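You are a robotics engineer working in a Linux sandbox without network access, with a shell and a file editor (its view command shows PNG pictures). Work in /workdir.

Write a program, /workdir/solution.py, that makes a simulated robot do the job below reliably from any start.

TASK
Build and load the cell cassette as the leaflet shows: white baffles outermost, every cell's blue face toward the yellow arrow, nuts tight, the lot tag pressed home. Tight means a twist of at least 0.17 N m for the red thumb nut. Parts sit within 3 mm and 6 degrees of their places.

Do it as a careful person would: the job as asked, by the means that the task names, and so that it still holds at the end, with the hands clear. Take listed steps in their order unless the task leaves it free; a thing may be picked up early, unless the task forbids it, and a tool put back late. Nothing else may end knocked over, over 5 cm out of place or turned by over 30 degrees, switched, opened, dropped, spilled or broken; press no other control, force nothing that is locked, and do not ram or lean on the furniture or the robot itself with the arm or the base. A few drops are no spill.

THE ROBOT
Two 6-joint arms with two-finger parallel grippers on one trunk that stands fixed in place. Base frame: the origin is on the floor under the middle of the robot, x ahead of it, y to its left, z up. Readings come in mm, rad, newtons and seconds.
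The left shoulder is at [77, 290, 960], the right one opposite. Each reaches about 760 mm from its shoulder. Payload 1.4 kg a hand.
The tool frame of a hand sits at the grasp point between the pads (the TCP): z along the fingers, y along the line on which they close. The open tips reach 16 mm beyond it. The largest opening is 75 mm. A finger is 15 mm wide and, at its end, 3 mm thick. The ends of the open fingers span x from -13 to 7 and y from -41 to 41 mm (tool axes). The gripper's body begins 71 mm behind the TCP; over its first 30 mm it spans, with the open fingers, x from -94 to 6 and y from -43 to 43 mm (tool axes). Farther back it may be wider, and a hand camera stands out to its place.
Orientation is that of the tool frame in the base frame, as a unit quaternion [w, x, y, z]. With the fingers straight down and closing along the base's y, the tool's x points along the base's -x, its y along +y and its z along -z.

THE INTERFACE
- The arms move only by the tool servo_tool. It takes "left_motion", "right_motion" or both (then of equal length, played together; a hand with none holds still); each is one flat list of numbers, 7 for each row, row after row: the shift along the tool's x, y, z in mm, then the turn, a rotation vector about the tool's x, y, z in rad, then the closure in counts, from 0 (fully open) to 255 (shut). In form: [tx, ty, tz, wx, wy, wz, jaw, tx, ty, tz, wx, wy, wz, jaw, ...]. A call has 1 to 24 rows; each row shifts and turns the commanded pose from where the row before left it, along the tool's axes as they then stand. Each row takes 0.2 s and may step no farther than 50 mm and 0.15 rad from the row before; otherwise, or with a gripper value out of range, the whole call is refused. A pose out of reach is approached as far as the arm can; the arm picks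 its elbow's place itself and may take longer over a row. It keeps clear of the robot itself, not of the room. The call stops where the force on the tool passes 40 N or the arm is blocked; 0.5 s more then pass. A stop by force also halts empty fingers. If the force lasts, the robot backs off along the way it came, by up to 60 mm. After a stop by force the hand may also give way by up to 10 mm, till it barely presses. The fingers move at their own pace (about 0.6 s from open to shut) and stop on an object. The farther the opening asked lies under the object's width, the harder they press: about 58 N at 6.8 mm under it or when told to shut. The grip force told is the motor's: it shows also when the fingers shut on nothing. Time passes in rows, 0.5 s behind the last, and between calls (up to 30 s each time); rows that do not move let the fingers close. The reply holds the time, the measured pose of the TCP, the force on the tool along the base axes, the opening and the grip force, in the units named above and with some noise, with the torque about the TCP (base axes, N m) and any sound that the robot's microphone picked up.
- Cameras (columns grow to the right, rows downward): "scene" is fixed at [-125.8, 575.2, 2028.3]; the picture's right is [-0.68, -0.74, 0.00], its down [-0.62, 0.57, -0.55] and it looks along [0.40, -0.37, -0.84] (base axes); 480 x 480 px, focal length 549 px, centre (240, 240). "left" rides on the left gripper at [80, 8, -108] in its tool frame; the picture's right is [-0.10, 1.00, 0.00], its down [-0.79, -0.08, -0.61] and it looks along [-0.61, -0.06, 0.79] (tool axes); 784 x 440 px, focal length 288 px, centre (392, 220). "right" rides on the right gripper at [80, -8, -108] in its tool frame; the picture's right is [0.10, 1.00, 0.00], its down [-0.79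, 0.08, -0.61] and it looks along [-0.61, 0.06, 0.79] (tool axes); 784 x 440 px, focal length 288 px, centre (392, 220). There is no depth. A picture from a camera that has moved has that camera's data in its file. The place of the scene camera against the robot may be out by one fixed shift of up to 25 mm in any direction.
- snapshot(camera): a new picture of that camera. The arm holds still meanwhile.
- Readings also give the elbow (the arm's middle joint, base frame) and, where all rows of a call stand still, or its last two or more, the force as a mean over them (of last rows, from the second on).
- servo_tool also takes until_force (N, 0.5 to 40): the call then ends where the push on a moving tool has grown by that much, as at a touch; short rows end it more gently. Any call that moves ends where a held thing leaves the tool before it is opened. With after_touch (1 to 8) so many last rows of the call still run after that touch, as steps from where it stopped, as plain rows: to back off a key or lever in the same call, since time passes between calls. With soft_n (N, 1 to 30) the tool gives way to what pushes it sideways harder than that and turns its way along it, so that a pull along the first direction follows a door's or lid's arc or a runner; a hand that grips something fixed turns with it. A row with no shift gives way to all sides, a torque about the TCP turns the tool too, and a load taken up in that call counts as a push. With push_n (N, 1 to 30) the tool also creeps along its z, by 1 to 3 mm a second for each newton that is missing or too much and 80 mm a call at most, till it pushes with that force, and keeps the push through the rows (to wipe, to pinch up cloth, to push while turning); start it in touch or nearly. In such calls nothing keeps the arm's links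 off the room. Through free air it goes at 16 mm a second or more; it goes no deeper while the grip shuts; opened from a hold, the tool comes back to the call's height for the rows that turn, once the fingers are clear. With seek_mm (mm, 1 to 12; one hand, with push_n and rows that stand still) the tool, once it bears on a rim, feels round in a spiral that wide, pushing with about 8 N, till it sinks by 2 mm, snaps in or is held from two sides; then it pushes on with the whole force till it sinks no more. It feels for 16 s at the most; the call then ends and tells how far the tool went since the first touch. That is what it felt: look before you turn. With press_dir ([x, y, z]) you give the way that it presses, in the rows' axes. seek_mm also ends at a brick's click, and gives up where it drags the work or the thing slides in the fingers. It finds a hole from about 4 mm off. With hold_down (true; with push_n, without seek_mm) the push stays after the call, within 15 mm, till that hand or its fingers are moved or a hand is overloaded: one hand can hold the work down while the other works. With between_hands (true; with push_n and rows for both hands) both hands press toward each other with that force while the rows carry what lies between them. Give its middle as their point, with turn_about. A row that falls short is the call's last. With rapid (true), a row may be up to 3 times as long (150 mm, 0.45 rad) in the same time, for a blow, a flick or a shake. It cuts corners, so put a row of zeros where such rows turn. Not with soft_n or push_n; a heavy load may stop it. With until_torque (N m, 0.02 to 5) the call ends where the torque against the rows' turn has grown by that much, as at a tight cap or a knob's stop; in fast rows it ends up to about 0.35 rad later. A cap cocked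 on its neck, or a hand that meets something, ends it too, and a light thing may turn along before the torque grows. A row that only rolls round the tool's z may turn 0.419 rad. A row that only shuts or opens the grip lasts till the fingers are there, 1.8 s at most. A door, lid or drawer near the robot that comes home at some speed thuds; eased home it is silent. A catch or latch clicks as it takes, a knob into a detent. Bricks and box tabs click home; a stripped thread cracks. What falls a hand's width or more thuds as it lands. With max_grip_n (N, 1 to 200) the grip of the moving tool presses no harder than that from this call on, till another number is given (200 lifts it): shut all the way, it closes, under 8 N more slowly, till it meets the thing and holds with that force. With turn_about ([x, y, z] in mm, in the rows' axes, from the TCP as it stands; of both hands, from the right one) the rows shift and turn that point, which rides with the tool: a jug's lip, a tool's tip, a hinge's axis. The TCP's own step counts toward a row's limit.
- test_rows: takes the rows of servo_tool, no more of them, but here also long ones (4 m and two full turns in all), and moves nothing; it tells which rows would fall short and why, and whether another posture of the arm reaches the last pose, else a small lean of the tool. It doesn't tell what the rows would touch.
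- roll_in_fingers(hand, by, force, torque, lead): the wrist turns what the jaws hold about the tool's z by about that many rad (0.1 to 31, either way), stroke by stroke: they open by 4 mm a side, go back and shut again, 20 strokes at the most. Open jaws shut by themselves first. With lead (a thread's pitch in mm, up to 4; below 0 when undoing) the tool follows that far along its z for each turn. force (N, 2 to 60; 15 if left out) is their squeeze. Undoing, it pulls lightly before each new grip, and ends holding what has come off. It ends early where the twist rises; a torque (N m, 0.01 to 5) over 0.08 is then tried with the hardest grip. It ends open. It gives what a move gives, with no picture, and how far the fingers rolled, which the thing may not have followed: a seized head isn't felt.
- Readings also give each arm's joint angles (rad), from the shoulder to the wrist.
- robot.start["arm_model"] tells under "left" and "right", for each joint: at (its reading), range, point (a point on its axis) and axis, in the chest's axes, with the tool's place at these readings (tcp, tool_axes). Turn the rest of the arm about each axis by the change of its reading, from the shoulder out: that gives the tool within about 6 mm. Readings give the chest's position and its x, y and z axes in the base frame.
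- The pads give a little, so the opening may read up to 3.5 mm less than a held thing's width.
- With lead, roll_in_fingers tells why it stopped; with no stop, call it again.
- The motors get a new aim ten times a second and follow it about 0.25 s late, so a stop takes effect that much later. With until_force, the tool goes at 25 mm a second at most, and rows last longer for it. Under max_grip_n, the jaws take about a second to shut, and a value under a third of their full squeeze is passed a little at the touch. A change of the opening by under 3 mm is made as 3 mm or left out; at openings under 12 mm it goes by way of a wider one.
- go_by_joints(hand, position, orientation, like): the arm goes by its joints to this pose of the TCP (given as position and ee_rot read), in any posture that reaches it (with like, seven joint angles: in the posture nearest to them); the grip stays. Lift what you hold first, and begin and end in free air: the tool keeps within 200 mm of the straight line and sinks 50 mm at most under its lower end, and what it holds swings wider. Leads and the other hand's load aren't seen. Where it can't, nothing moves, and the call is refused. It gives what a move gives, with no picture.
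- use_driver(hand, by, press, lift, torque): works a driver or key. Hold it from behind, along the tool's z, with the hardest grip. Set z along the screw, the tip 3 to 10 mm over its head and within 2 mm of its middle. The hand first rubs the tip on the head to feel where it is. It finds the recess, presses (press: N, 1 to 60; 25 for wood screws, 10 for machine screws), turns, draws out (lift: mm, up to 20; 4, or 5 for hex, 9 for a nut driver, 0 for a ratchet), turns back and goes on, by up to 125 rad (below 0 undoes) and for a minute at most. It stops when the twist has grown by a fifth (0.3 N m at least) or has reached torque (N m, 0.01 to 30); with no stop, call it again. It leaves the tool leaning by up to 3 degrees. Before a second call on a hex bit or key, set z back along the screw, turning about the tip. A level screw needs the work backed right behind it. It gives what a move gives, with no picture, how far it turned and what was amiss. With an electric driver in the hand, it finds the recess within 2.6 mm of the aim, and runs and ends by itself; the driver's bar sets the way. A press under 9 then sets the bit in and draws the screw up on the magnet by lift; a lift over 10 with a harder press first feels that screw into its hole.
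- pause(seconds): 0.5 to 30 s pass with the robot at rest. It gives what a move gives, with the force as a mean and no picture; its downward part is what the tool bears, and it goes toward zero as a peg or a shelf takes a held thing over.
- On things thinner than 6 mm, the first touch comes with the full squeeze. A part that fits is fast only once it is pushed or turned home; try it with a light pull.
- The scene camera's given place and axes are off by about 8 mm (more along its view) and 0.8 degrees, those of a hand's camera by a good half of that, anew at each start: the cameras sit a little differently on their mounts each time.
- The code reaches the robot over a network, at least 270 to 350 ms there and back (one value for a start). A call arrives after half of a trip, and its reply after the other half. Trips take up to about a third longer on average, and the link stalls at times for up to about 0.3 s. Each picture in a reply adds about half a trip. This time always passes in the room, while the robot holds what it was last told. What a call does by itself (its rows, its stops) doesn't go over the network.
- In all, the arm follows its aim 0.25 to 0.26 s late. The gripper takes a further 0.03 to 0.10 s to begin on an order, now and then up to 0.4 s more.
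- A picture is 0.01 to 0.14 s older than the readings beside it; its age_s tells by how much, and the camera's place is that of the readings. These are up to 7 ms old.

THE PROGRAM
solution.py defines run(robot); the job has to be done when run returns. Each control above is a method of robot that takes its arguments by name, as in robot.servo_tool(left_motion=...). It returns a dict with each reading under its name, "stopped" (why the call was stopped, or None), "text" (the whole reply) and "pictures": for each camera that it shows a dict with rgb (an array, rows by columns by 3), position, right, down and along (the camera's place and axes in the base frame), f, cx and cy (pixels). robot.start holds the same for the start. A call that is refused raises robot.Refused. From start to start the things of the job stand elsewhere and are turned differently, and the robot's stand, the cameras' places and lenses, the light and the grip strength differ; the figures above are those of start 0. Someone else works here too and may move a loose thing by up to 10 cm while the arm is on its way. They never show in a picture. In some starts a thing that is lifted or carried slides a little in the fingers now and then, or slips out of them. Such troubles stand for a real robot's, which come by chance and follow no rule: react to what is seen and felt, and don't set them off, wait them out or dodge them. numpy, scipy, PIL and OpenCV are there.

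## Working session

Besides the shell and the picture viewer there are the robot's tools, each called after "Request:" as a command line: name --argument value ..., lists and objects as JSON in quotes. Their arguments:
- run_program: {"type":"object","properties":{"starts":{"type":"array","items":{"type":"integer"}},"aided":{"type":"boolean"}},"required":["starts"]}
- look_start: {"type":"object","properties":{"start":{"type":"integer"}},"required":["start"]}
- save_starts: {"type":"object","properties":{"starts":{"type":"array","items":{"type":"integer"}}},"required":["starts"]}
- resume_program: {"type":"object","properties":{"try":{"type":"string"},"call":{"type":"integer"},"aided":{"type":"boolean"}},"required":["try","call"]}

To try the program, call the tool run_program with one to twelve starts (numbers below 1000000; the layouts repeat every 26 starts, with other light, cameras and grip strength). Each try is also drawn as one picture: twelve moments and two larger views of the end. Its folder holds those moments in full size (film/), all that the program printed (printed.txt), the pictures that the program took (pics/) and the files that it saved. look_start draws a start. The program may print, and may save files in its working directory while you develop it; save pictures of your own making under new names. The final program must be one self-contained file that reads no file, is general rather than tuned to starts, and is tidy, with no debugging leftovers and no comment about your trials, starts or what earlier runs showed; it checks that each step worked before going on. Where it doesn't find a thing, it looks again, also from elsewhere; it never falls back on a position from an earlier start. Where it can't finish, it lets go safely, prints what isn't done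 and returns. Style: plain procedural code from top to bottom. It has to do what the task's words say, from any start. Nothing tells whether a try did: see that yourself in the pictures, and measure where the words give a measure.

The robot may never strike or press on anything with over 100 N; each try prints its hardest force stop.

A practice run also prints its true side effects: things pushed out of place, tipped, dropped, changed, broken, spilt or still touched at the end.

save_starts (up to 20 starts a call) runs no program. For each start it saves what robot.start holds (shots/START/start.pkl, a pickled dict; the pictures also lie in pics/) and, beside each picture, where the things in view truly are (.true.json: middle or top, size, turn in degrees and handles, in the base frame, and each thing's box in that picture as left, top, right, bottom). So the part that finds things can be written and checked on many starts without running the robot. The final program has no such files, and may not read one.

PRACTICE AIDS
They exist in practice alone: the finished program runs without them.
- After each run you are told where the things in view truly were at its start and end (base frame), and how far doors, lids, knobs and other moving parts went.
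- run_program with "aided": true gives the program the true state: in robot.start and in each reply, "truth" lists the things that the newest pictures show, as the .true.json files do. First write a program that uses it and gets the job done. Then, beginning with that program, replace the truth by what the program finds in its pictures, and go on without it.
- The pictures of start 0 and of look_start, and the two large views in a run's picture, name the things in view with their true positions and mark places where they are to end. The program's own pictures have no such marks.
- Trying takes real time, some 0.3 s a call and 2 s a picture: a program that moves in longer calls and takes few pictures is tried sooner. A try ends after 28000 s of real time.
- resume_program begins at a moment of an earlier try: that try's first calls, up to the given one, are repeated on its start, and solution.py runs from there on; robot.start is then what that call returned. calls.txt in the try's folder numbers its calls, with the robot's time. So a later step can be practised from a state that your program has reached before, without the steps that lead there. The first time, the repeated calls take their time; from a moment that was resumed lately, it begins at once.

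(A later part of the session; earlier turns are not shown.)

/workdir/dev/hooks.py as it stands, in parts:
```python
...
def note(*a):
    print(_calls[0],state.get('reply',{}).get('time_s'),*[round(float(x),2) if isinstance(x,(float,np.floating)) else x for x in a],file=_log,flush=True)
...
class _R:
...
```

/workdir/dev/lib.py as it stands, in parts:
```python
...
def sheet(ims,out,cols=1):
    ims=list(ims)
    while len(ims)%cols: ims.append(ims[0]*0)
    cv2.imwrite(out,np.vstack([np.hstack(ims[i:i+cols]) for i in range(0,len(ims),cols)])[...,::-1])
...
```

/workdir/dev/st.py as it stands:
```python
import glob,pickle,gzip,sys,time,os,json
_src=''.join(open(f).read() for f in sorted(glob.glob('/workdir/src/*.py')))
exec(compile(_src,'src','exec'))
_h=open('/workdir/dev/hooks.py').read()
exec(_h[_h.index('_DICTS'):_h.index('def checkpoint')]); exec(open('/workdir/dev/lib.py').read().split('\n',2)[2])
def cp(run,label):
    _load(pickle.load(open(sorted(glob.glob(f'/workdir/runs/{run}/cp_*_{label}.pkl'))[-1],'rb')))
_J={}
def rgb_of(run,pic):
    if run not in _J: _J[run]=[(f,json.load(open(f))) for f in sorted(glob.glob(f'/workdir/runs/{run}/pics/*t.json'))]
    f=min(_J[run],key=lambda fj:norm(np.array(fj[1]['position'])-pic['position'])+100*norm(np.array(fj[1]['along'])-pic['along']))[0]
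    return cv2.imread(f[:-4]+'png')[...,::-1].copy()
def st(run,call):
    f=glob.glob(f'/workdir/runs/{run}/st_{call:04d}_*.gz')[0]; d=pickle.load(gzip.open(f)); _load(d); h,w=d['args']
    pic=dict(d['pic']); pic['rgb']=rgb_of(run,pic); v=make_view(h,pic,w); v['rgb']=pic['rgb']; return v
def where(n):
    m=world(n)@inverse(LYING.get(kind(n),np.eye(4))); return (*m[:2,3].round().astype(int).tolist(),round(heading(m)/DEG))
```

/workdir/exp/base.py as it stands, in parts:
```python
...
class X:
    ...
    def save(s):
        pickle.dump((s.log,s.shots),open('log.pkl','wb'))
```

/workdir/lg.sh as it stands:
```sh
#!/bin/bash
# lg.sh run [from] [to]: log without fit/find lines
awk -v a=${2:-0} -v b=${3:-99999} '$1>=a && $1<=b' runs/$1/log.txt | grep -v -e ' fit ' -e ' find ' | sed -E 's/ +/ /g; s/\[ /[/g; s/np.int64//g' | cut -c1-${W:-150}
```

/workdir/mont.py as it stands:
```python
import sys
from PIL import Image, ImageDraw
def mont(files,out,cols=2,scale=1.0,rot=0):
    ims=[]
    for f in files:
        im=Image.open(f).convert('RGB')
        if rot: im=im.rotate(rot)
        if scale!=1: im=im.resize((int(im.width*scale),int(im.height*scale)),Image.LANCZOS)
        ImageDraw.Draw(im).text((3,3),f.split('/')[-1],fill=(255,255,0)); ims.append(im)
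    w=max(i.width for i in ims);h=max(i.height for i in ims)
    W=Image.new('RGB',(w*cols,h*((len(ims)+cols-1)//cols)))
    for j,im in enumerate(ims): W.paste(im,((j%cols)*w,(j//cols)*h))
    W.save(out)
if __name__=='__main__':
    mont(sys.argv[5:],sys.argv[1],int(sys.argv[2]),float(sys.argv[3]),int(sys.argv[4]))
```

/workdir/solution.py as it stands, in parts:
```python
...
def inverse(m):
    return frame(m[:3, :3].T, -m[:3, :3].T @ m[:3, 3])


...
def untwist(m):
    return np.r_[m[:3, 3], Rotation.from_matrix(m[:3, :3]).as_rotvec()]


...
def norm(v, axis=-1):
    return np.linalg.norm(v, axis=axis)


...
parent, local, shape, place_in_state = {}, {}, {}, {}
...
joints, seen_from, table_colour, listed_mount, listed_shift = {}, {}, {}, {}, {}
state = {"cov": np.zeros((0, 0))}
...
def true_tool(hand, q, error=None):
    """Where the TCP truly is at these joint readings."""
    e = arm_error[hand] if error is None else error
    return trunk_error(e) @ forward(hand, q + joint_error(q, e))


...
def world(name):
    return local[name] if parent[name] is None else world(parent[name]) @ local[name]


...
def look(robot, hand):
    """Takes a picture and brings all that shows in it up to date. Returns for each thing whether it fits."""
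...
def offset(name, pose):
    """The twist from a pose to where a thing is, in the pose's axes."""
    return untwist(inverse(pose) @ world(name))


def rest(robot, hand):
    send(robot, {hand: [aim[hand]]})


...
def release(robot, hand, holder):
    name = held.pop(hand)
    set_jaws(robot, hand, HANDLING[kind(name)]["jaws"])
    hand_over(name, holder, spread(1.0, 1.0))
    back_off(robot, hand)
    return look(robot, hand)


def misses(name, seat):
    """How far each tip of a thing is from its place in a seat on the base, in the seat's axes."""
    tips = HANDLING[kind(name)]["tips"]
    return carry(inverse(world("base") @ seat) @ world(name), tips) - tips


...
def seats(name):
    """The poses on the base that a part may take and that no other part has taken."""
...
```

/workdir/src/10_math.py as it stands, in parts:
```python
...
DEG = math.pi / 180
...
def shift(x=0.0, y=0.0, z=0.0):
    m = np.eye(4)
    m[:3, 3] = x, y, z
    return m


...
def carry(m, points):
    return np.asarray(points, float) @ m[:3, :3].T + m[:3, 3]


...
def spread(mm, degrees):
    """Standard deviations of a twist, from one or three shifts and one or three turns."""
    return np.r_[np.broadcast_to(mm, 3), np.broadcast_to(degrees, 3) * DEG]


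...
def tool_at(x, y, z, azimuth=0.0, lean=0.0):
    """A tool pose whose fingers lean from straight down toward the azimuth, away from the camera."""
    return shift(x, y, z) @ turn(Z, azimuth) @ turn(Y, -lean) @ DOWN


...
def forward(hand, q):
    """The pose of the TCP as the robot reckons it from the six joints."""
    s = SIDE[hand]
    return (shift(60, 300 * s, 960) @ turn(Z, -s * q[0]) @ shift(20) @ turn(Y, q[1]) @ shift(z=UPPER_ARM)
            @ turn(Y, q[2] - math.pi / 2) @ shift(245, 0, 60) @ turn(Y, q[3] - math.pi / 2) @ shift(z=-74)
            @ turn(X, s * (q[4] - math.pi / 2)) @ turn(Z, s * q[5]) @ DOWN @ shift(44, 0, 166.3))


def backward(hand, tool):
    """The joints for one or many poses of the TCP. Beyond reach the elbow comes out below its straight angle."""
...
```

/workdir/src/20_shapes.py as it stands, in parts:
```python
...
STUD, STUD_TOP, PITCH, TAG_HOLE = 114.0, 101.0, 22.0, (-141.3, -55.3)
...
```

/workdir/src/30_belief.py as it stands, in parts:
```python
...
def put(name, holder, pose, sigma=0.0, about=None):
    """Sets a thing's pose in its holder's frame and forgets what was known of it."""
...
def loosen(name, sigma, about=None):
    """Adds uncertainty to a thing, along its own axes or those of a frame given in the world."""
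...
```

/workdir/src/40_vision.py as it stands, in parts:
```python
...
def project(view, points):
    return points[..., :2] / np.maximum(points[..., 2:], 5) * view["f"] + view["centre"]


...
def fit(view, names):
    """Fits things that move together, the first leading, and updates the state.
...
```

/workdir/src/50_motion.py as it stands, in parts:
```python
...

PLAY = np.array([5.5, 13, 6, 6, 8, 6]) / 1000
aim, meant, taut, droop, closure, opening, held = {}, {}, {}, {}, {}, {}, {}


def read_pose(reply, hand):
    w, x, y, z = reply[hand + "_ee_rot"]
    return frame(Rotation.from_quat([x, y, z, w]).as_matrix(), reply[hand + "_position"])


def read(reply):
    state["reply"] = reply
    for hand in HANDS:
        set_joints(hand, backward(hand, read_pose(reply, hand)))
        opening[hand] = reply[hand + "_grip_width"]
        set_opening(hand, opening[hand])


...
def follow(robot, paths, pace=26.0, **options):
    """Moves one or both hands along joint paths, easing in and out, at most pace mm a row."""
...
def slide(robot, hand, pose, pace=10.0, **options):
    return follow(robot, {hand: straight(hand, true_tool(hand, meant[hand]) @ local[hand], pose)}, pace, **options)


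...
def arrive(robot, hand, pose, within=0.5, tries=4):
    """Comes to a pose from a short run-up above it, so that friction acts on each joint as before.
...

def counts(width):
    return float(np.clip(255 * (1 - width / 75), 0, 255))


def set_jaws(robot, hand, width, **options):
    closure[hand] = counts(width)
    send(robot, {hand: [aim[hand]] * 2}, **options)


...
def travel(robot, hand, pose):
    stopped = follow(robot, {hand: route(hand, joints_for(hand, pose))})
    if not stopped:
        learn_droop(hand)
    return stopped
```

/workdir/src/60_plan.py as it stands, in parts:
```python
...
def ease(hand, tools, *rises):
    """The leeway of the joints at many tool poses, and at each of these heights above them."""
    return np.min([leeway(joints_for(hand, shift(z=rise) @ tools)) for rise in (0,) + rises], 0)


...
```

Request:
run_program --starts '[0,6]' --aided true

```text
start 0: the program ran to its end; ended at 252 s after 118 calls; force stops 0; side effects: cs tag is still touched; picture: runs/019_start0/film.png
truly, at the start (base frame, mm): cassette base middle [483.0, 70.0, 790.0], turned -96.0 degrees; end plate middle [465.0, 427.0, 781.0], turned -92.0 degrees; side comb middle [423.0, 285.0, 747.0], turned 8.0 degrees; end plate middle [463.0, 373.0, 781.0], turned -92.0 degrees; side comb middle [532.0, 502.0, 747.0], turned -168.0 degrees; baffle plate middle [587.0, -232.0, 780.0], turned -89.0 degrees; half-cut solar cell middle [433.0, -236.0, 780.0], turned -89.0 degrees; half-cut solar cell middle [455.0, -235.0, 780.0], turned -89.0 degrees; half-cut solar cell middle [477.0, -235.0, 780.0], turned -89.0 degrees; half-cut solar cell middle [499.0, -234.0, 780.0], turned -89.0 degrees; half-cut solar cell middle [521.0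, -234.0, 780.0], turned -89.0 degrees; half-cut solar cell middle [543.0, -233.0, 780.0], turned -89.0 degrees; half-cut solar cell middle [565.0, -233.0, 780.0], turned -89.0 degrees; baffle plate middle [609.0, -232.0, 780.0], turned -89.0 degrees; locking bar middle [285.0, -7.0, 745.0], turned -87.0 degrees; red thumb nut middle [323.0, -318.0, 747.0], turned -87.0 degrees
truly, at the end (base frame, mm): cassette base middle [486.0, 73.0, 790.0], turned -98.0 degrees; end plate middle [465.0, 427.0, 781.0], turned -92.0 degrees; side comb middle [423.0, 285.0, 747.0], turned 8.0 degrees; end plate middle [463.0, 373.0, 781.0], turned -92.0 degrees; side comb middle [532.0, 502.0, 747.0], turned -168.0 degrees; baffle plate middle [587.0, -232.0, 780.0], turned -89.0 degrees; half-cut solar cell middle [433.0, -236.0, 780.0], turned -89.0 degrees; half-cut solar cell middle [455.0, -235.0, 780.0], turned -89.0 degrees; half-cut solar cell middle [477.0, -235.0, 780.0], turned -89.0 degrees; half-cut solar cell middle [499.0, -234.0, 780.0], turned -89.0 degrees; half-cut solar cell middle [521.0, -234.0, 780.0], turned -89.0 degrees; half-cut solar cell middle [543.0, -233.0, 780.0], turned -89.0 degrees; half-cut solar cell middle [565.0, -233.0, 780.0], turned -89.0 degrees; baffle plate middle [609.0, -232.0, 780.0], turned -89.0 degrees; locking bar middle [285.0, -7.0, 745.0], turned -87.0 degrees; red thumb nut middle [323.0, -318.0, 747.0], turned -87.0 degrees
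[]

start 6: the program ran to its end; ended at 252 s after 116 calls; force stops 0; side effects: cs tag is still touched; picture: runs/019_start6/film.png
truly, at the start (base frame, mm): cassette base middle [419.0, -31.0, 790.0], turned -109.0 degrees; end plate middle [452.0, 371.0, 781.0], turned -104.0 degrees; side comb middle [408.0, 197.0, 747.0], turned -2.0 degrees; end plate middle [439.0, 318.0, 781.0], turned -104.0 degrees; side comb middle [383.0, 259.0, 747.0], turned 1.0 degrees; baffle plate middle [511.0, -294.0, 780.0], turned -78.0 degrees; half-cut solar cell middle [360.0, -327.0, 780.0], turned -78.0 degrees; half-cut solar cell middle [382.0, -323.0, 780.0], turned -78.0 degrees; half-cut solar cell middle [403.0, -318.0, 780.0], turned -78.0 degrees; half-cut solar cell middle [425.0, -313.0, 780.0], turned -78.0 degrees; half-cut solar cell middle [446.0, -308.0, 780.0], turned -78.0 degrees; half-cut solar cell middle [468.0, -304.0, 780.0], turned -78.0 degrees; half-cut solar cell middle [489.0, -299.0, 780.0], turned -78.0 degrees; baffle plate middle [532.0, -290.0, 780.0], turned -78.0 degrees; locking bar middle [249.0, 29.0, 745.0], turned -85.0 degrees; red thumb nut middle [284.0, -234.0, 747.0], turned 176.0 degrees
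truly, at the end (base frame, mm): cassette base middle [419.0, -31.0, 790.0], turned -109.0 degrees; end plate middle [452.0, 371.0, 781.0], turned -104.0 degrees; side comb middle [408.0, 197.0, 747.0], turned -2.0 degrees; end plate middle [439.0, 318.0, 781.0], turned -104.0 degrees; side comb middle [383.0, 259.0, 747.0], turned 1.0 degrees; baffle plate middle [511.0, -294.0, 780.0], turned -78.0 degrees; half-cut solar cell middle [360.0, -327.0, 780.0], turned -78.0 degrees; half-cut solar cell middle [382.0, -323.0, 780.0], turned -78.0 degrees; half-cut solar cell middle [403.0, -318.0, 780.0], turned -78.0 degrees; half-cut solar cell middle [425.0, -313.0, 780.0], turned -78.0 degrees; half-cut solar cell middle [446.0, -308.0, 780.0], turned -78.0 degrees; half-cut solar cell middle [468.0, -304.0, 780.0], turned -78.0 degrees; half-cut solar cell middle [489.0, -299.0, 780.0], turned -78.0 degrees; baffle plate middle [532.0, -290.0, 780.0], turned -78.0 degrees; locking bar middle [249.0, 29.0, 745.0], turned -85.0 degrees; red thumb nut middle [284.0, -234.0, 747.0], turned 176.0 degrees
[]
```

```bash
cd /workdir && ./lg.sh 019_start0 20 | grep -v arrive | head -50; ./lg.sh 019_start6 20 | grep -v arrive| head -24; ls runs/019_start0 | grep ov_ | tr '\n' ' '
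```

```text
20 58.7 FOUND True [-0. -0.04 0.35 -0.02 -0. -0. ]
20 58.7 PLAN tag ('left', (15), (9))
20 58.7 CHECKPOINT tag
28 77.7 at grasp tag [-0.91 -1.19 -1.61 0.05 0.02 0.08]
29 79.2 shut 16.0 [-0.12 0.03 -0.43 -0.12 -0.03 0.32]
31 81.3 in hand [0.97 0.06 -0.2 -0.06 -0.24 0.03]
31 81.3 PICKED True
39 104.7 hover tag [-1.49 -0.07 14.29] [0.36 -0.28 -0.31]
43 113.2 hover tag [-0.53 0.27 14.21] [0.12 -0. 0.19]
45 117.8 peck tag [-0.15 -1.38 9.37] [-5.4, -1.0, 4.6]
46 117.8 seen tag [-0.36 -0.67 9.8 ]
51 128.0 hover tag [1.02 0.5 14.65] [-0.13 -0.13 0.16]
55 136.5 hover tag [0.04 1.48 13.96] [0.28 -0.04 0.16]
58 142.6 hover tag [0.3 0.59 14.37] [0.24 0.19 -0.13]
60 147.0 peck tag [0.74 -1.2 9.61] [-4.6, -0.6, 4.9]
61 147.0 seen tag [-0.33 -0.66 10.04]
66 157.2 hover tag [0.59 0.59 13.79] [0.03 -0.11 0.3 ]
68 161.4 peck tag [0.82 -1.18 9.36] [-5.1, 0.1, 5.6]
69 161.4 seen tag [-0.34 -0.68 9.8 ]
74 171.6 hover tag [0.62 0.95 13.17] [0.13 0.24 -0.29]
76 176.0 peck tag [1.42 -1.58 12.46] [-4.9, -1.1, 5.1]
77 176.0 seen tag [1.21 -1.1 12.71]
82 186.2 hover tag [0.04 0.3 13.5 ] [-0.32 0.39 0.07]
84 190.5 peck tag [0.74 -1.28 9.88] [-5.4, -1.0, 5.1]
85 190.5 seen tag [-0.32 -0.63 10.25]
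90 200.8 hover tag [0.61 0.63 14.16] [0.11 0.1 -0.03]
92 205.0 peck tag [1.31 -2.13 9.42] [-3.9, -0.1, 4.8]
93 205.0 seen tag [-0.38 -0.61 10. ]
98 215.3 hover tag [0.31 1.1 12.91] [-0. 0.24 0.04]
100 219.6 peck tag [5.07 -5.88 12.4 ] [-1.7, 0.0, 3.0]
101 219.6 seen tag [4.73 -5.4 13.07]
106 229.7 hover tag [-0.16 0.76 13.39] [-0.02 0.06 -0.01]
108 234.0 peck tag [-0.07 -0.97 9.15] [-5.6, -0.8, 5.5]
109 234.0 seen tag [-0.33 -0.57 9.75]
114 244.2 hover tag [0.78 1.51 13.1 ] [0.22 0.13 0.07]
116 248.8 peck tag [0.95 -1.08 12.32] [-3.7, 0.6, 4.9]
117 248.8 seen tag [0.88 0.17 12.35]
118 251.6 ENTERED False
21 63.4 FOUND True [0. 2.41 10.75 2.96 -0. -0. ]
21 63.4 PLAN tag ('left', (1), (1))
21 63.4 CHECKPOINT tag
30 83.4 at grasp tag [0.34 0.19 -0.45 0.02 -0.43 0.47]
31 84.9 shut 15.5 [1.01 0.96 0.12 -0.42 -0.07 0.3 ]
33 86.9 in hand [-0.13 -0.03 0.53 0.07 1.91 -0.04]
33 86.9 PICKED True
40 107.6 hover tag [-0.46 -1.09 13.41] [0.09 -0.23 -0.05]
44 116.1 hover tag [-0.82 -0.49 14.52] [0.32 0.45 0.06]
48 124.6 hover tag [-0.34 -0.49 14.56] [0.02 0.14 0.05]
50 129.2 peck tag [-0.24 -1.86 9.63] [-0.5, 3.4, 4.8]
51 129.2 seen tag [-0.47 -2.22 10.29]
56 139.4 hover tag [-0.47 -0.86 13.5 ] [0.12 -0.08 0. ]
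58 143.9 peck tag [0.32 -0.63 9.48] [-0.7, 2.3, 6.0]
59 143.9 seen tag [0.41 -1.31 10.34]
64 154.2 hover tag [-0.02 -0.71 13.99] [-0.04 0.13 -0.11]
66 158.6 peck tag [0.01 0.4 9.54] [-0.5, 2.1, 4.3]
67 158.6 seen tag [0.06 -0.3 10.31]
72 168.7 hover tag [-0.1 0.17 14.67] [-0.07 -0.11 -0.09]
74 173.2 peck tag [-0.13 0.05 9.79] [-1.1, 2.5, 4.1]
75 173.2 seen tag [-0.14 -0.65 10.35]
80 183.7 hover tag [0.76 -1.19 14.36] [-0.06 -0.25 0.19]
84 192.1 hover tag [0.81 -0.58 15.33] [0.15 0.18 0.08]
86 196.6 peck tag [0.88 -1.29 9.52] [-0.7, 1.4, 4.5]
ov_0018.jpg ov_0020.jpg ov_0022.jpg ov_0026.jpg ov_0031.jpg ov_0035.jpg ov_0039.jpg ov_0043.jpg ov_0046.jpg ov_0051.jpg ov_0055.jpg ov_0058.jpg ov_0061.jpg ov_0066.jpg ov_0069.jpg ov_0074.jpg ov_0077.jpg ov_0082.jpg ov_0085.jpg ov_0090.jpg ov_0093.jpg ov_0098.jpg ov_0101.jpg ov_0106.jpg ov_0109.jpg ov_0114.jpg ov_0117.jpg 
```

```bash
cd /workdir && python - <<'E'
from PIL import Image
fs=[('019_start0',f) for f in (20,26,31,43,46,101)]+[('019_start6',f) for f in (21,59)]
W=Image.new('RGB',(4*400,2*330))
for i,(r,f) in enumerate(fs):
    im=Image.open(f'runs/{r}/ov_{f:04d}.jpg'); cy=440 if f>21 else 510
    W.paste(im.crop((784-160,cy-132,784+160,cy+132)).resize((400,330)),((i%4)*400,(i//4)*330))
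W.save('v/a.png')
E
```

```text
(no output)
```

View /workdir/v/a.png

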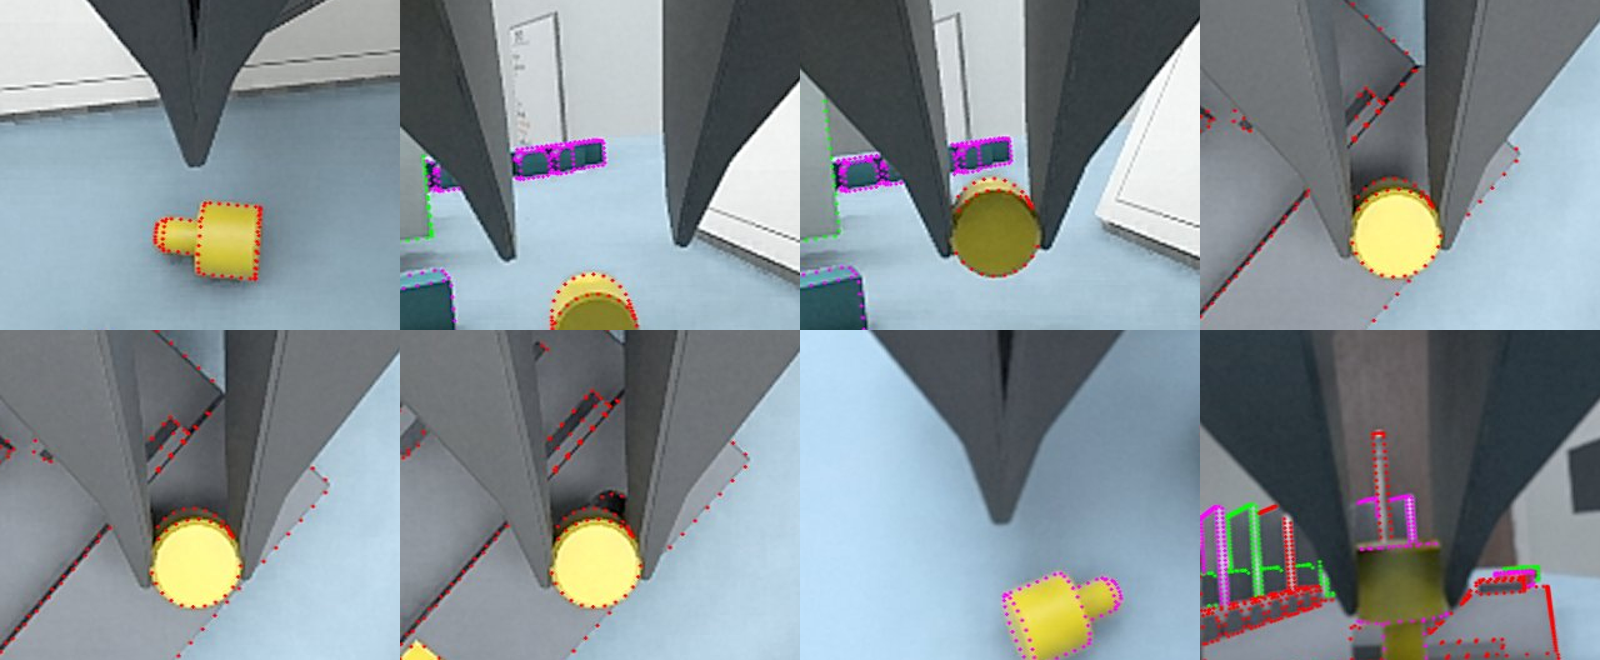

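```bash
cd /workdir && cat > /tmp/p.py <<'E'
exec(open('/workdir/dev/st.py').read())
def jac(hand,q):
    T=forward(hand,q); C=[]
    for e in np.eye(6)*1e-5:
        U=forward(hand,q+e); C.append(np.r_[(U[:3,3]-T[:3,3])/1000,Rotation.from_matrix(U[:3,:3]@T[:3,:3].T).as_rotvec()]/1e-5)
    return np.array(C).T
D=[];Tq=[]
for f in glob.glob('runs/019_*/st_*.gz')+glob.glob('runs/016_*/st_*.gz'):
    d=pickle.load(gzip.open(f)); h=d['args'][0]
    if 'reply' not in d['state'] or h not in d['aim'] or d['state']['reply'].get('stopped'): continue
    r=d['state']['reply']; q=backward(h,read_pose(r,h)); dq=backward(h,d['aim'][h])-q
    D.append(dq); Tq.append(-jac(h,q).T@np.r_[r[h+'_ft_force'],r[h+'_moment']])
D=np.array(D);Tq=np.array(Tq); print(len(D))
for j in range(6):
    A=np.c_[D[:,j],np.ones(len(D))]; c=np.linalg.lstsq(A,Tq[:,j],rcond=None)[0]; print(j,c,'res',(Tq[:,j]-A@c).std().round(3),'range',D[:,j].min().round(3),D[:,j].max().round(3),Tq[:,j].std().round(2))
E
python /tmp/p.py
```

```text
250
0 [39.55 -0.01] res 0.374 range -0.05 0.026 0.47
1 [29.13  0.01] res 0.743 range -0.06 0.08 0.94
2 [16.5   0.16] res 0.669 range -0.094 0.074 0.73
3 [6.64 0.02] res 0.317 range -0.069 0.29 0.36
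4 [ 8.48 -0.02] res 0.144 range -0.057 0.163 0.2
5 [ 4.79 -0.01] res 0.059 range -0.022 0.058 0.08
```

```bash
cd /workdir && cat >> /tmp/p.py <<'E'
print('diffs')
D=[];Tq=[]
for run in ('019_start0','019_start6'):
    R=[]
    for f in sorted(glob.glob(f'runs/{run}/st_*.gz')):
        d=pickle.load(gzip.open(f)); h=d['args'][0]
        if int(f[-12:-8] if h=='left' else 0)<38: continue
        r=d['state']['reply']; q=backward(h,read_pose(r,h)); dq=backward(h,d['aim'][h])-q
        R.append(np.r_[dq,-jac(h,q).T@np.r_[r[h+'_ft_force'],r[h+'_moment']]])
    R=np.array(R); print((R[:5]*np.r_[[1000]*6,[1]*6]).round(2)); R-=R.mean(0); D.append(R)
D=np.concatenate(D)
for j in range(6): print(j,(D[:,j]@D[:,j+6]/(D[:,j]@D[:,j])).round(1),np.corrcoef(D[:,j],D[:,j+6])[0,1].round(2))
E
python /tmp/p.py | tail -17
```

```text
diffs
[[ -6.71  10.02 -10.61  -4.17 -15.67  -5.29   0.19  -0.2   -0.11  -0.06   0.02  -0.  ]
 [ -9.32   7.84  -4.55 -13.6  -15.95 -14.93  -0.04   0.28   0.04   0.01  -0.13  -0.04]
 [-14.45  26.2   -3.08 -32.4  -29.62 -17.33  -0.99   0.9   -0.57  -0.31  -0.39  -0.1 ]
 [ -8.63  11.38  -9.01  -8.45 -15.75 -13.04  -0.17  -0.05  -0.06  -0.05   0.07   0.02]
 [-11.92   5.65  -2.12 -19.99 -20.73 -21.81   0.2    0.01  -0.    -0.02  -0.06   0.01]]
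[[  3.45  10.4   -5.77  16.35  13.96  -0.12   0.37   0.04   0.    -0.03  -0.11  -0.01]
 [  2.73  14.49  -1.62   6.28  11.02   4.71   0.1    0.41   0.44   0.17   0.05   0.03]
 [  2.76  15.49  -3.71   5.55  10.91   2.21  -0.07  -0.03   0.01   0.03   0.06   0.02]
 [  6.53  35.21   0.15 -27.7    3.57  -0.89   1.08   1.41   0.41  -0.14   0.06  -0.09]
 [  4.76  12.35  -0.6    2.26  13.15   6.46   0.26   0.16   0.16   0.04  -0.05  -0.01]]
0 99.2 0.66
1 56.4 0.94
2 5.2 0.08
3 6.2 0.72
4 18.8 0.74
5 1.0 0.11
```

```bash
cd /workdir && cat > build.py <<'E'
"""build.py [exp.py] [state file to embed for resume_program]"""
import glob,sys,gzip,base64,pickle
src=''.join(open(f).read() for f in sorted(glob.glob('src/*.py')))
src+=open('dev/hooks.py').read()
for a in sys.argv[1:]:
    if a.endswith('.py'): src+='\n'+open(a).read()
    else:
        raw=(gzip.open if a.endswith('.gz') else open)(a,'rb').read(); n=int(a.split('/')[-1].split('_')[1])
        src+=f'\nimport base64,zlib\n_load(pickle.loads(zlib.decompress(base64.b64decode({base64.b64encode(__import__("zlib").compress(raw))!r})))); _calls[0]={n}\n'
        src+='wake=survey=lambda robot: None\n'
src+='''
_run=run
def run(robot):
    import traceback
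    try: _run(_R(robot))
    except Exception: print(traceback.format_exc()[-900:]); note(traceback.format_exc())
'''
compile(src,'solution.py','exec'); open('solution.py','w').write(src)
E
python - <<'E'
s=open('src/50_motion.py').read()
s=s.replace('''PLAY = np.array([5.5, 13, 6, 6, 8, 6]) / 1000
''','''PLAY = np.array([5.5, 13, 6, 6, 8, 6]) / 1000
STIFFNESS = np.array([80, 80, 80, 10, 10, 10]) * 1000.0
''')
s=s.replace('''def counts(width):''','''def bear(robot, hand, force, torque=(0, 0, 0)):
    """Winds the soft joints up from where they stand, so that the TCP exerts this force and torque."""
    back, load = inverse(world(hand)), np.r_[force, torque].reshape(2, 3) @ world(hand)[:3, :3]
    slopes = [untwist(back @ true_tool(hand, joints[hand] + e) @ local[hand]) / 1e-4 for e in np.eye(6) * 1e-4]
    wound = joints[hand] + slopes @ load.ravel() / STIFFNESS
    return follow(robot, {hand: [wound]}, 10)


def counts(width):''')
open('src/50_motion.py','w').write(s)
E
cat > exp/s3.py <<'E'
def run(robot):
    hand='left'; n='tag'; S=seats(n); seat=min(S,key=lambda s:norm(offset(n,world('base')@s)[3:]))
    for F in (5,10,14,18,22,26,30,35):
        s=bear(robot,hand,(0,0,-F)); rest(robot,hand); note('bear',F,misses(n,seat),state['reply'][hand+'_ft_force'],(meant[hand]-joints[hand])); b=world('base')
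        look(robot,hand); note('seen',misses(n,seat),offset(n,world('base')@seat)[3:]*57,offset('base',b)[[0,1,5]]*(1,1,57))
        if s or misses(n,seat)[0,2]<1.5: break
    bear(robot,hand,(0,0,0)); rest(robot,hand)
    release(robot,hand,'base'); note('SEATED',n,untwist(inverse(seat)@local[n])*(1,1,1,57,57,57))
E
python build.py exp/s3.py runs/019_start0/st_0046_left.gz; sed -n 44,48p runs/019_start0/calls.txt | cut -c1-100
```

```text
44 116.6 s servo_tool
45 117.8 s servo_tool
46 118.2 s snapshot
47 120.6 s servo_tool
48 123.1 s servo_tool
```

Request:
resume_program --try "019_start0" --call 46

```text
start 0: the program ran to its end; ended at 158 s after 29 calls; force stops 0; side effects: none; picture: runs/020_start0/film.png
truly, at the start (base frame, mm): cassette base middle [483.0, 70.0, 790.0], turned -96.0 degrees; end plate middle [465.0, 427.0, 781.0], turned -92.0 degrees; side comb middle [423.0, 285.0, 747.0], turned 8.0 degrees; end plate middle [463.0, 373.0, 781.0], turned -92.0 degrees; side comb middle [532.0, 502.0, 747.0], turned -168.0 degrees; baffle plate middle [587.0, -232.0, 780.0], turned -89.0 degrees; half-cut solar cell middle [433.0, -236.0, 780.0], turned -89.0 degrees; half-cut solar cell middle [455.0, -235.0, 780.0], turned -89.0 degrees; half-cut solar cell middle [477.0, -235.0, 780.0], turned -89.0 degrees; half-cut solar cell middle [499.0, -234.0, 780.0], turned -89.0 degrees; half-cut solar cell middle [521.0, -234.0, 780.0], turned -89.0 degrees; half-cut solar cell middle [543.0, -233.0, 780.0], turned -89.0 degrees; half-cut solar cell middle [565.0, -233.0, 780.0], turned -89.0 degrees; baffle plate middle [609.0, -232.0, 780.0], turned -89.0 degrees; locking bar middle [285.0, -7.0, 745.0], turned -87.0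 degrees; red thumb nut middle [323.0, -318.0, 747.0], turned -87.0 degrees
truly, at the end (base frame, mm): cassette base middle [483.0, 70.0, 790.0], turned -96.0 degrees; end plate middle [465.0, 427.0, 781.0], turned -92.0 degrees; side comb middle [423.0, 285.0, 747.0], turned 8.0 degrees; end plate middle [463.0, 373.0, 781.0], turned -92.0 degrees; side comb middle [532.0, 502.0, 747.0], turned -168.0 degrees; baffle plate middle [587.0, -232.0, 780.0], turned -89.0 degrees; half-cut solar cell middle [433.0, -236.0, 780.0], turned -89.0 degrees; half-cut solar cell middle [455.0, -235.0, 780.0], turned -89.0 degrees; half-cut solar cell middle [477.0, -235.0, 780.0], turned -89.0 degrees; half-cut solar cell middle [499.0, -234.0, 780.0], turned -89.0 degrees; half-cut solar cell middle [521.0, -234.0, 780.0], turned -89.0 degrees; half-cut solar cell middle [543.0, -233.0, 780.0], turned -89.0 degrees; half-cut solar cell middle [565.0, -233.0, 780.0], turned -89.0 degrees; baffle plate middle [609.0, -232.0, 780.0], turned -89.0 degrees; locking bar middle [285.0, -7.0, 745.0], turned -87.0 degrees; red thumb nut middle [323.0, -318.0, 747.0], turned -87.0 degrees
```

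```bash
cd /workdir && ./lg.sh 020_start0
```

```text
48 121.3 bear 5 [[-3.23 -3.1 6.27]] [0.7, -0.5, 4.9] [-0.01 0.02 0. 0.03 -0.06 -0. ]
49 121.3 seen [[-0.46 -0.65 9.08]] [-0.24 -0.89 0.12] [1.37 -1.11 -0.36]
51 125.4 bear 10 [[-2.87 -2.07 6.68]] [0.7, 0.1, 8.7] [-0.01 0.04 0.02 0.04 -0.14 -0.01]
52 125.4 seen [[-0.39 -0.71 8.11]] [-0.63 -0.87 0.29] [1.52 -1.5 -0.35]
54 129.5 bear 14 [[-2.12 -2.37 6.04]] [0.9, 0.7, 13.3] [-0. 0.05 0.03 0.06 -0.2 -0. ]
55 129.5 seen [[-0.31 -0.7 7.28]] [-0.99 -1.04 0.54] [1.3 -0.75 -0.28]
57 133.5 bear 18 [[-1.57 -2.03 4.15]] [1.7, 1.8, 16.5] [-0. 0.06 0.03 0.08 -0.25 -0. ]
58 133.5 seen [[-0.34 -0.71 5.43]] [-1.4 -0.8 0.64] [0.89 -0.61 -0.2 ]
60 137.5 bear 22 [[-2.21 0.07 3.35]] [0.4, 1.2, 21.8] [-0. 0.08 0.03 0.1 -0.31 0. ]
61 137.5 seen [[-0.29 -0.76 5.42]] [-1.4 -0.83 0.6 ] [0.28 -1.81 -0.16]
63 141.6 bear 26 [[-1.28 -2.27 3.96]] [1.1, 1.5, 25.2] [-0. 0.1 0.04 0.12 -0.37 0. ]
64 141.6 seen [[-0.14 -0.77 5.2 ]] [-1.54 -1.15 0.52] [0.88 -0.57 -0.18]
66 145.6 bear 30 [[-1.49 -0.09 1.42]] [0.6, -0.2, 27.5] [-0. 0.11 0.05 0.13 -0.43 0. ]
67 145.6 seen [[-0.63 0.86 2.34]] [-1.25 -0.9 0.37] [0.12 -0.06 -0.01]
68 145.6 TEXT servo_tool stops so far: 1 | stopped in row 5 (left hand): the arm was blocked (hand on something outside); the commanded pose is now th
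68 149.0 stopped stopped in row 5 (left hand): the arm was blocked (hand on something outside); the commanded pose is now the measured one
69 149.0 TEXT servo_tool stops so far: 1
69 150.1 bear 35 [[5.71 0.88 17.04]] [0.6, 0.6, 5.2] [0. 0. -0. -0.01 -0.01 0.01]
70 150.1 seen [[-0.24 -0.77 5.63]] [-1.55 -2.17 -0.31] [1.13 -0.54 0.21]
71 150.1 TEXT servo_tool stops so far: 1
72 153.1 TEXT servo_tool stops so far: 1
73 154.1 TEXT servo_tool stops so far: 1
74 155.6 TEXT servo_tool stops so far: 1
75 157.7 SEATED tag [-2.43 -6.19 6.08 -2.29 -2.32 -0.92]
```

```bash
cd /workdir && ls runs/020_start0 runs/020_start0/film; python - <<'E'
from PIL import Image
fs=[('020_start0',f) for f in (58,67,70,75)]
W=Image.new('RGB',(4*400,330))
for i,(r,f) in enumerate(fs):
    im=Image.open(f'runs/{r}/ov_{f:04d}.jpg'); cy=440 if f<75 else 520
    W.paste(im.crop((784-160,cy-132,784+160,cy+132)).resize((400,330)),((i%4)*400,(i//4)*330))
W.save('v/a.png')
E
```

```text
runs/020_start0:
calls.txt
film
film.png
log.txt
ov_0049.jpg
ov_0052.jpg
ov_0055.jpg
ov_0058.jpg
ov_0061.jpg
ov_0064.jpg
ov_0067.jpg
ov_0070.jpg
ov_0075.jpg
pics
printed.txt
solution.py
st_0049_left.gz
st_0052_left.gz
st_0055_left.gz
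st_0058_left.gz
st_0061_left.gz
st_0064_left.gz
st_0067_left.gz
st_0070_left.gz
st_0075_left.gz

runs/020_start0/film:
00_0s.png
01_23s.png
02_39s.png
03_59s.png
04_71s.png
05_89s.png
06_94s.png
07_105s.png
08_117s.png
09_132s.png
10_149s.png
11_158s.png
```

View /workdir/v/a.png

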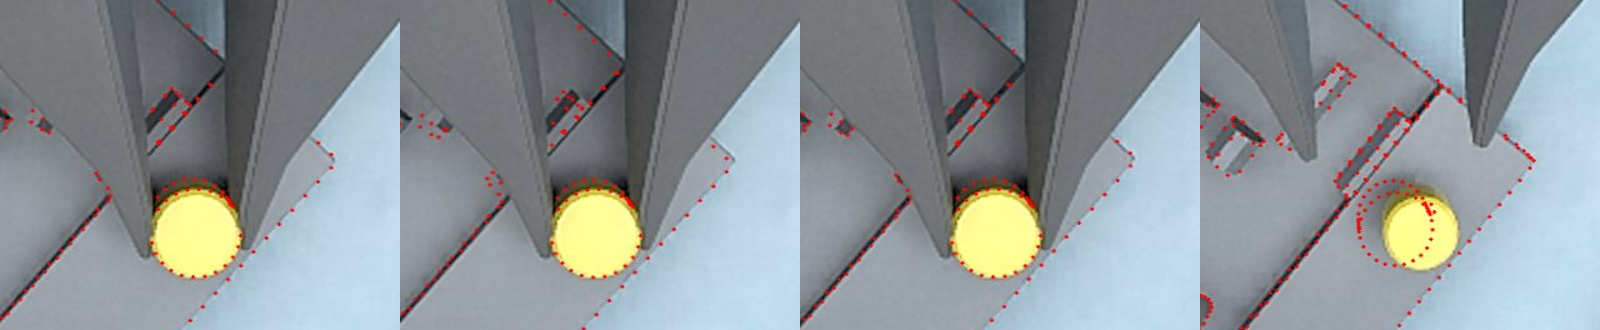

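View /workdir/runs/020_start0/film.png

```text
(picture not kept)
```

```bash
cd /workdir && cat > exp/s3.py <<'E'
def side(robot,hand,at):
    T=tool_at(*at+(0,0,42),0,45*DEG)@shift(z=-12); set_jaws(robot,hand,60); travel(robot,hand,T); loosen('tag',spread((.5,.5,4),1)); look(robot,hand); note('SIDE',misses('tag',shift(*TAG_HOLE,16)))
def run(robot):
    hand='left'; n='tag'; seat=shift(*TAG_HOLE,16); put('tag','base',shift(z=5)@seat,spread((.5,.5,3),1))
    at=(world('base')@seat)[:3,3]
    side(robot,hand,at)
    T=tool_at(*at+(0,0,18),0,11*DEG)@shift(-2.6,0,-13.8); note(ease(hand,T,20))
    closure[hand]=255.; travel(robot,hand,shift(z=25)@T); look(robot,hand); arrive(robot,hand,shift(z=6)@T); look(robot,hand)
    slide(robot,hand,shift(z=-5)@T,4); rest(robot,hand)
    for F in (5,15,22,28,33,37):
        s=bear(robot,hand,(0,0,-F)); rest(robot,hand); note('bear',F,world(hand)[:3,3]-T[:3,3],state['reply'][hand+'_ft_force'],(meant[hand]-joints[hand]))
        loosen('tag',spread((.1,.1,2),.2)); look(robot,hand); note('seen',world(hand)[:3,3]-T[:3,3],misses(n,seat))
        if s: break
    slide(robot,hand,shift(z=30)@T)
    side(robot,hand,at)
E
python build.py exp/s3.py runs/020_start0/st_0075_left.gz; tail -2 runs/020_start0/calls.txt
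```

```text
74 157.7 s servo_tool
75 158.1 s snapshot
```

Request:
resume_program --try "020_start0" --call 75

```text
start 0: the program ran to its end; ended at 221 s after 35 calls; force stops 0; side effects: none; picture: runs/021_start0/film.png
truly, at the start (base frame, mm): cassette base middle [483.0, 70.0, 790.0], turned -96.0 degrees; end plate middle [465.0, 427.0, 781.0], turned -92.0 degrees; side comb middle [423.0, 285.0, 747.0], turned 8.0 degrees; end plate middle [463.0, 373.0, 781.0], turned -92.0 degrees; side comb middle [532.0, 502.0, 747.0], turned -168.0 degrees; baffle plate middle [587.0, -232.0, 780.0], turned -89.0 degrees; half-cut solar cell middle [433.0, -236.0, 780.0], turned -89.0 degrees; half-cut solar cell middle [455.0, -235.0, 780.0], turned -89.0 degrees; half-cut solar cell middle [477.0, -235.0, 780.0], turned -89.0 degrees; half-cut solar cell middle [499.0, -234.0, 780.0], turned -89.0 degrees; half-cut solar cell middle [521.0, -234.0, 780.0], turned -89.0 degrees; half-cut solar cell middle [543.0, -233.0, 780.0], turned -89.0 degrees; half-cut solar cell middle [565.0, -233.0, 780.0], turned -89.0 degrees; baffle plate middle [609.0, -232.0, 780.0], turned -89.0 degrees; locking bar middle [285.0, -7.0, 745.0], turned -87.0 degrees; red thumb nut middle [323.0, -318.0, 747.0], turned -87.0 degrees
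truly, at the end (base frame, mm): cassette base middle [483.0, 70.0, 790.0], turned -96.0 degrees; end plate middle [465.0, 427.0, 781.0], turned -92.0 degrees; side comb middle [423.0, 285.0, 747.0], turned 8.0 degrees; end plate middle [463.0, 373.0, 781.0], turned -92.0 degrees; side comb middle [532.0, 502.0, 747.0], turned -168.0 degrees; baffle plate middle [587.0, -232.0, 780.0], turned -89.0 degrees; half-cut solar cell middle [433.0, -236.0, 780.0], turned -89.0 degrees; half-cut solar cell middle [455.0, -235.0, 780.0], turned -89.0 degrees; half-cut solar cell middle [477.0, -235.0, 780.0], turned -89.0 degrees; half-cut solar cell middle [499.0, -234.0, 780.0], turned -89.0 degrees; half-cut solar cell middle [521.0, -234.0, 780.0], turned -89.0 degrees; half-cut solar cell middle [543.0, -233.0, 780.0], turned -89.0 degrees; half-cut solar cell middle [565.0, -233.0, 780.0], turned -89.0 degrees; baffle plate middle [609.0, -232.0, 780.0], turned -89.0 degrees; locking bar middle [285.0, -7.0, 745.0], turned -87.0 degrees; red thumb nut middle [323.0, -318.0, 747.0], turned -87.0 degrees
```

```bash
cd /workdir && ./lg.sh 021_start0 | grep -v TEXT; cat > crop.py <<'E'
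"""crop.py half-width cx cy run:call ...  -> v/a.png (overlay coordinates, 1568x880)"""
import sys
from PIL import Image
h,cx,cy=map(int,sys.argv[1:4]); fs=sys.argv[4:]; c=min(4,len(fs))
W=Image.new('RGB',(c*400,300*((len(fs)+c-1)//c)))
for i,a in enumerate(fs):
    if ':' in a: r,a=a.split(':')
    W.paste(Image.open(f'runs/{r}/ov_{int(a):04d}.jpg').crop((cx-h,cy-h*3//4,cx+h,cy+h*3//4)).resize((400,300),Image.LANCZOS),((i%c)*400,(i//c)*300))
W.save('v/a.png')
E
l=($(ls runs/021_start0 | grep ov_ | sed 's/ov_0*//;s/.jpg//')); python crop.py 200 784 600 021_start0:${l[0]} ${l[2]} ${l[-2]} ${l[-1]}
```

```text
79 168.6 SIDE [[-0. 0. 5.]]
79 168.6 0.9
82 176.7 arrive left [2.64 3.42 0.11 4.21 12.14 3.47]
83 179.2 arrive left [1.58 0.15 0.22 -3.11 -0.71 -1.17]
84 181.7 arrive left [0.07 -0.18 -0.45 5.81 -2.14 1.59]
85 184.2 arrive left [-0.84 0.11 -0.67 1.25 -2.37 -1.79]
90 190.9 bear 5 [-2.45 0.28 -0.7 ] [0.0, -1.1, 5.7] [0. 0.02 0.01 -0. 0.01 0. ]
91 190.9 seen [-2.12 0.33 0.06] [[0.2 -0.12 2.57]]
93 195.0 bear 15 [-3.21 0.16 -2.08] [-0.6, -1.1, 13.5] [-0. 0.06 0.04 0.01 0.01 0. ]
94 195.0 seen [-2.64 0.07 -0.47] [[0.25 -0.19 2.26]]
96 199.2 bear 22 [-3.61 -0.33 -2.07] [0.2, -0.5, 22.2] [-0. 0.09 0.05 0.01 0.02 0. ]
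97 199.2 seen [-3.29 -0.31 -0.9 ] [[0.32 -0.21 2.01]]
99 203.2 bear 28 [-6.14 0.41 -3.5 ] [0.2, -2.0, 26.8] [-0. 0.12 0.06 0. 0.02 -0. ]
100 203.2 seen [-5.14 0.18 -1.09] [[0.37 -0.26 2.08]]
102 207.0 bear 33 [-7.03 0.2 -5.47] [0.3, -1.2, 31.1] [-0. 0.13 0.08 -0. 0.02 -0. ]
103 207.0 seen [-6.97 0.53 -5.47] [[0.37 -0.25 2.07]]
105 211.0 bear 37 [-7.32 0.04 -6.77] [-0.8, 0.0, 34.4] [-0. 0.16 0.08 -0. 0.03 -0. ]
106 211.0 seen [-7.12 0.25 -6.56] [[0.37 -0.25 2.07]]
110 220.5 SIDE [[0.22 -0.28 1.99]]
```

View /workdir/v/a.png

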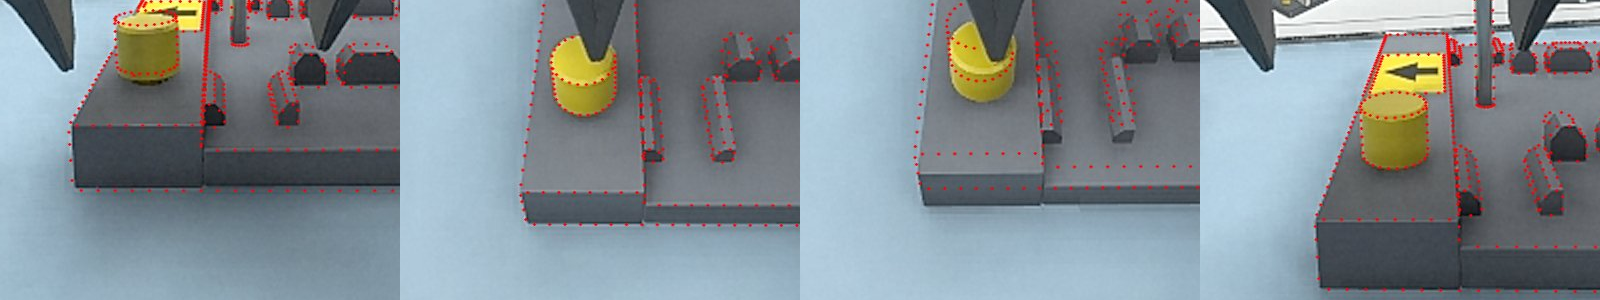

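```bash
cd /workdir && cat > /tmp/p.py <<'E'
exec(open('/workdir/dev/st.py').read())
ims=[]
for c in (79,81,110):
    v=st('021_start0',c); loosen('left',spread(5,1)); loosen('tag',spread((.3,.3,4),.5))
    for _ in range(2): r=fit(v,['base','tag'])
    print(c,r,misses('tag',shift(*TAG_HOLE,16)),untwist(local['left'])*(1,1,1,57,57,57))
    u,w=project(v,carry(inverse(world('left eye'))@world('tag'),[(0,0,3)]))[0].astype(int)
    ims.append(cv2.resize((255*(v['rgb'][w-40:w+40,u-40:u+40]/255.)**.7).astype(np.uint8)[::-1,::-1],None,fx=6,fy=6,interpolation=cv2.INTER_CUBIC))
sheet(ims,'v/a.png',3)
E
python /tmp/p.py
```

```text
79 {'base': (np.float64(0.8359782911203845), np.float64(0.9512195121951219), np.float64(4769.172430874358)), 'tag': (np.float64(0.7746610523574845), np.float64(1.0), np.float64(144.77340123043228))} [[ 0.36 -0.11  3.56]] [ 3.28 -5.25  2.17  0.75  0.82  0.72]
81 {'base': (np.float64(0.8870384511663453), np.float64(0.9927797833935018), np.float64(5002.364039060903)), 'tag': (np.float64(0.9862513290581155), np.float64(1.0), np.float64(153.00954020521596))} [[ 0.15 -0.18  3.8 ]] [ 0.68 -2.96 -0.1   0.12  0.1   0.75]
110 {'base': (np.float64(0.8069487063373796), np.float64(0.9296875), np.float64(4852.323306728851)), 'tag': (np.float64(0.7239445009346157), np.float64(1.0), np.float64(162.01975062351806))} [[ 0.14 -0.31  2.06]] [ 4.27  0.09  0.57 -0.03  0.56 -0.2 ]
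```

View /workdir/v/a.png

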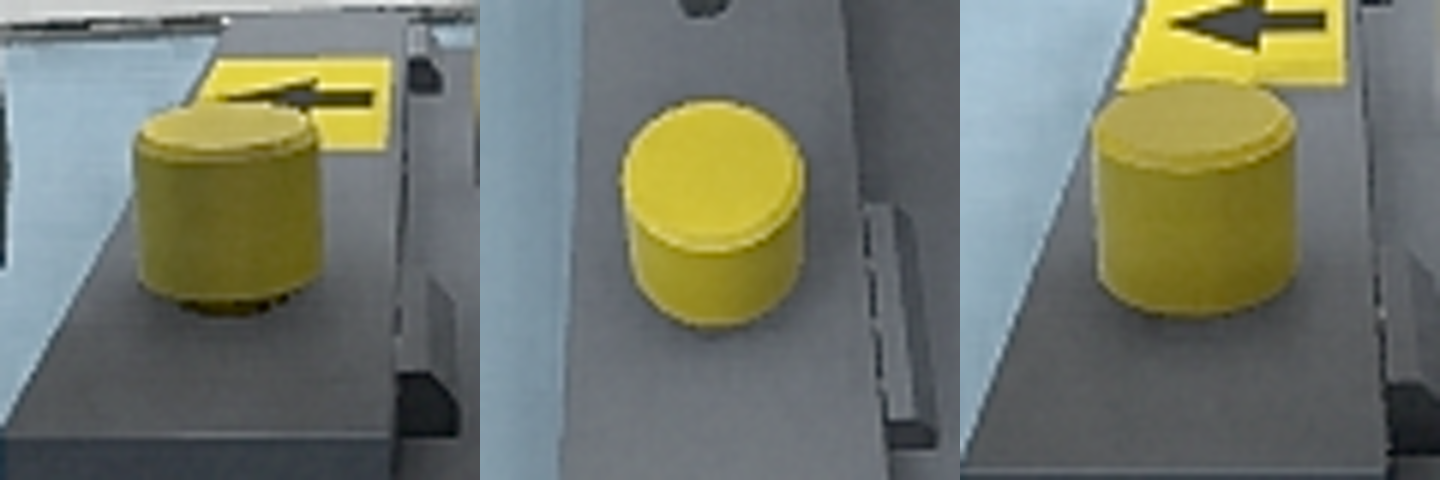

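```bash
cd /workdir && grep -h TEXT runs/021_start0/log.txt runs/020_start0/log.txt | cut -d' ' -f3- | sort | uniq -c; ls v | head -50; python - <<'E'
import json,glob
for f in glob.glob('shots/*/pics/*.true.json')[:400]:
    d=json.load(open(f))
    for t in (d if isinstance(d,list) else d.get('things',d)):
        if 'tag' in str(t): print(f,t); raise SystemExit
print(str(d)[:600])
E
```

```text
     30 TEXT servo_tool stops so far: 1
      1 TEXT servo_tool stops so far: 1 | stopped in row 5 (left hand): the arm was blocked (hand on something outside); the commanded pose is now the measured one
a.png
m.png
m2.png
s0.png
scenes0.png
scenes1.png
scenes2.png
top0.png
top1.png
{'time_s': 0.0, 'things': [{'name': 'cassette base', 'centre': [460.0, -27.0, 790.0], 'size': [286.0, 168.0, 101.0], 'yaw': -88.0, 'tilt': 0, 'foot_top_z': [740.0, 841.0], 'box': [234, 161, 445, 273]}, {'name': 'end plate', 'centre': [486.0, 321.0, 781.0], 'size': [12.0, 168.0, 66.0], 'yaw': -85.0, 'tilt': 0, 'foot_top_z': [748.0, 814.0], 'box': [564, 159, 619, 278]}, {'name': 'side comb', 'centre': [433.0, 149.0, 747.0], 'size': [248.0, 18.0, 14.0], 'yaw': 3.0, 'tilt': 0, 'foot_top_z': [740.0, 754.0], 'box': [447, 111, 472, 260]}, {'name': 'end plate', 'centre': [491.0, 268.0, 781.0], 'size':
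```

```bash
cd /workdir && python - <<'E'
import glob,json,numpy as np
R=[]
for f in glob.glob('runs/00*_start0/pics/*t.json'):
    d=json.load(open(f)); p=np.array(d['position']); a=np.array(d['along']); t=np.array([730,0,900])-p
    if a@t/np.linalg.norm(t)>.85: R.append((np.linalg.norm(t).round(),f,p.round()))
for r in sorted(R,key=lambda r:r[0])[:8]: print(r)
E
```

```text
(np.float64(258.0), 'runs/005_start0/pics/011_left.json', array([490.,  76., 957.]))
(np.float64(274.0), 'runs/005_start0/pics/008_left.json', array([ 499.,  105., 1003.]))
(np.float64(283.0), 'runs/005_start0/pics/013_left.json', array([504., 160., 957.]))
(np.float64(283.0), 'runs/005_start0/pics/020_left.json', array([475., 112., 946.]))
(np.float64(316.0), 'runs/005_start0/pics/006_left.json', array([ 513.,  194., 1023.]))
(np.float64(426.0), 'runs/005_start0/pics/023_left.json', array([350., 176., 979.]))
(np.float64(448.0), 'runs/004_start0/pics/002_left.json', array([ 352.,   98., 1119.]))
(np.float64(554.0), 'runs/008_start0/pics/000_left.json', array([ 233.,  130., 1105.]))
```

```bash
cd /workdir && python mont.py v/a.png 2 1.0 180 runs/005_start0/pics/011_left.png runs/005_start0/pics/008_left.png
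```

```text
(no output)
```

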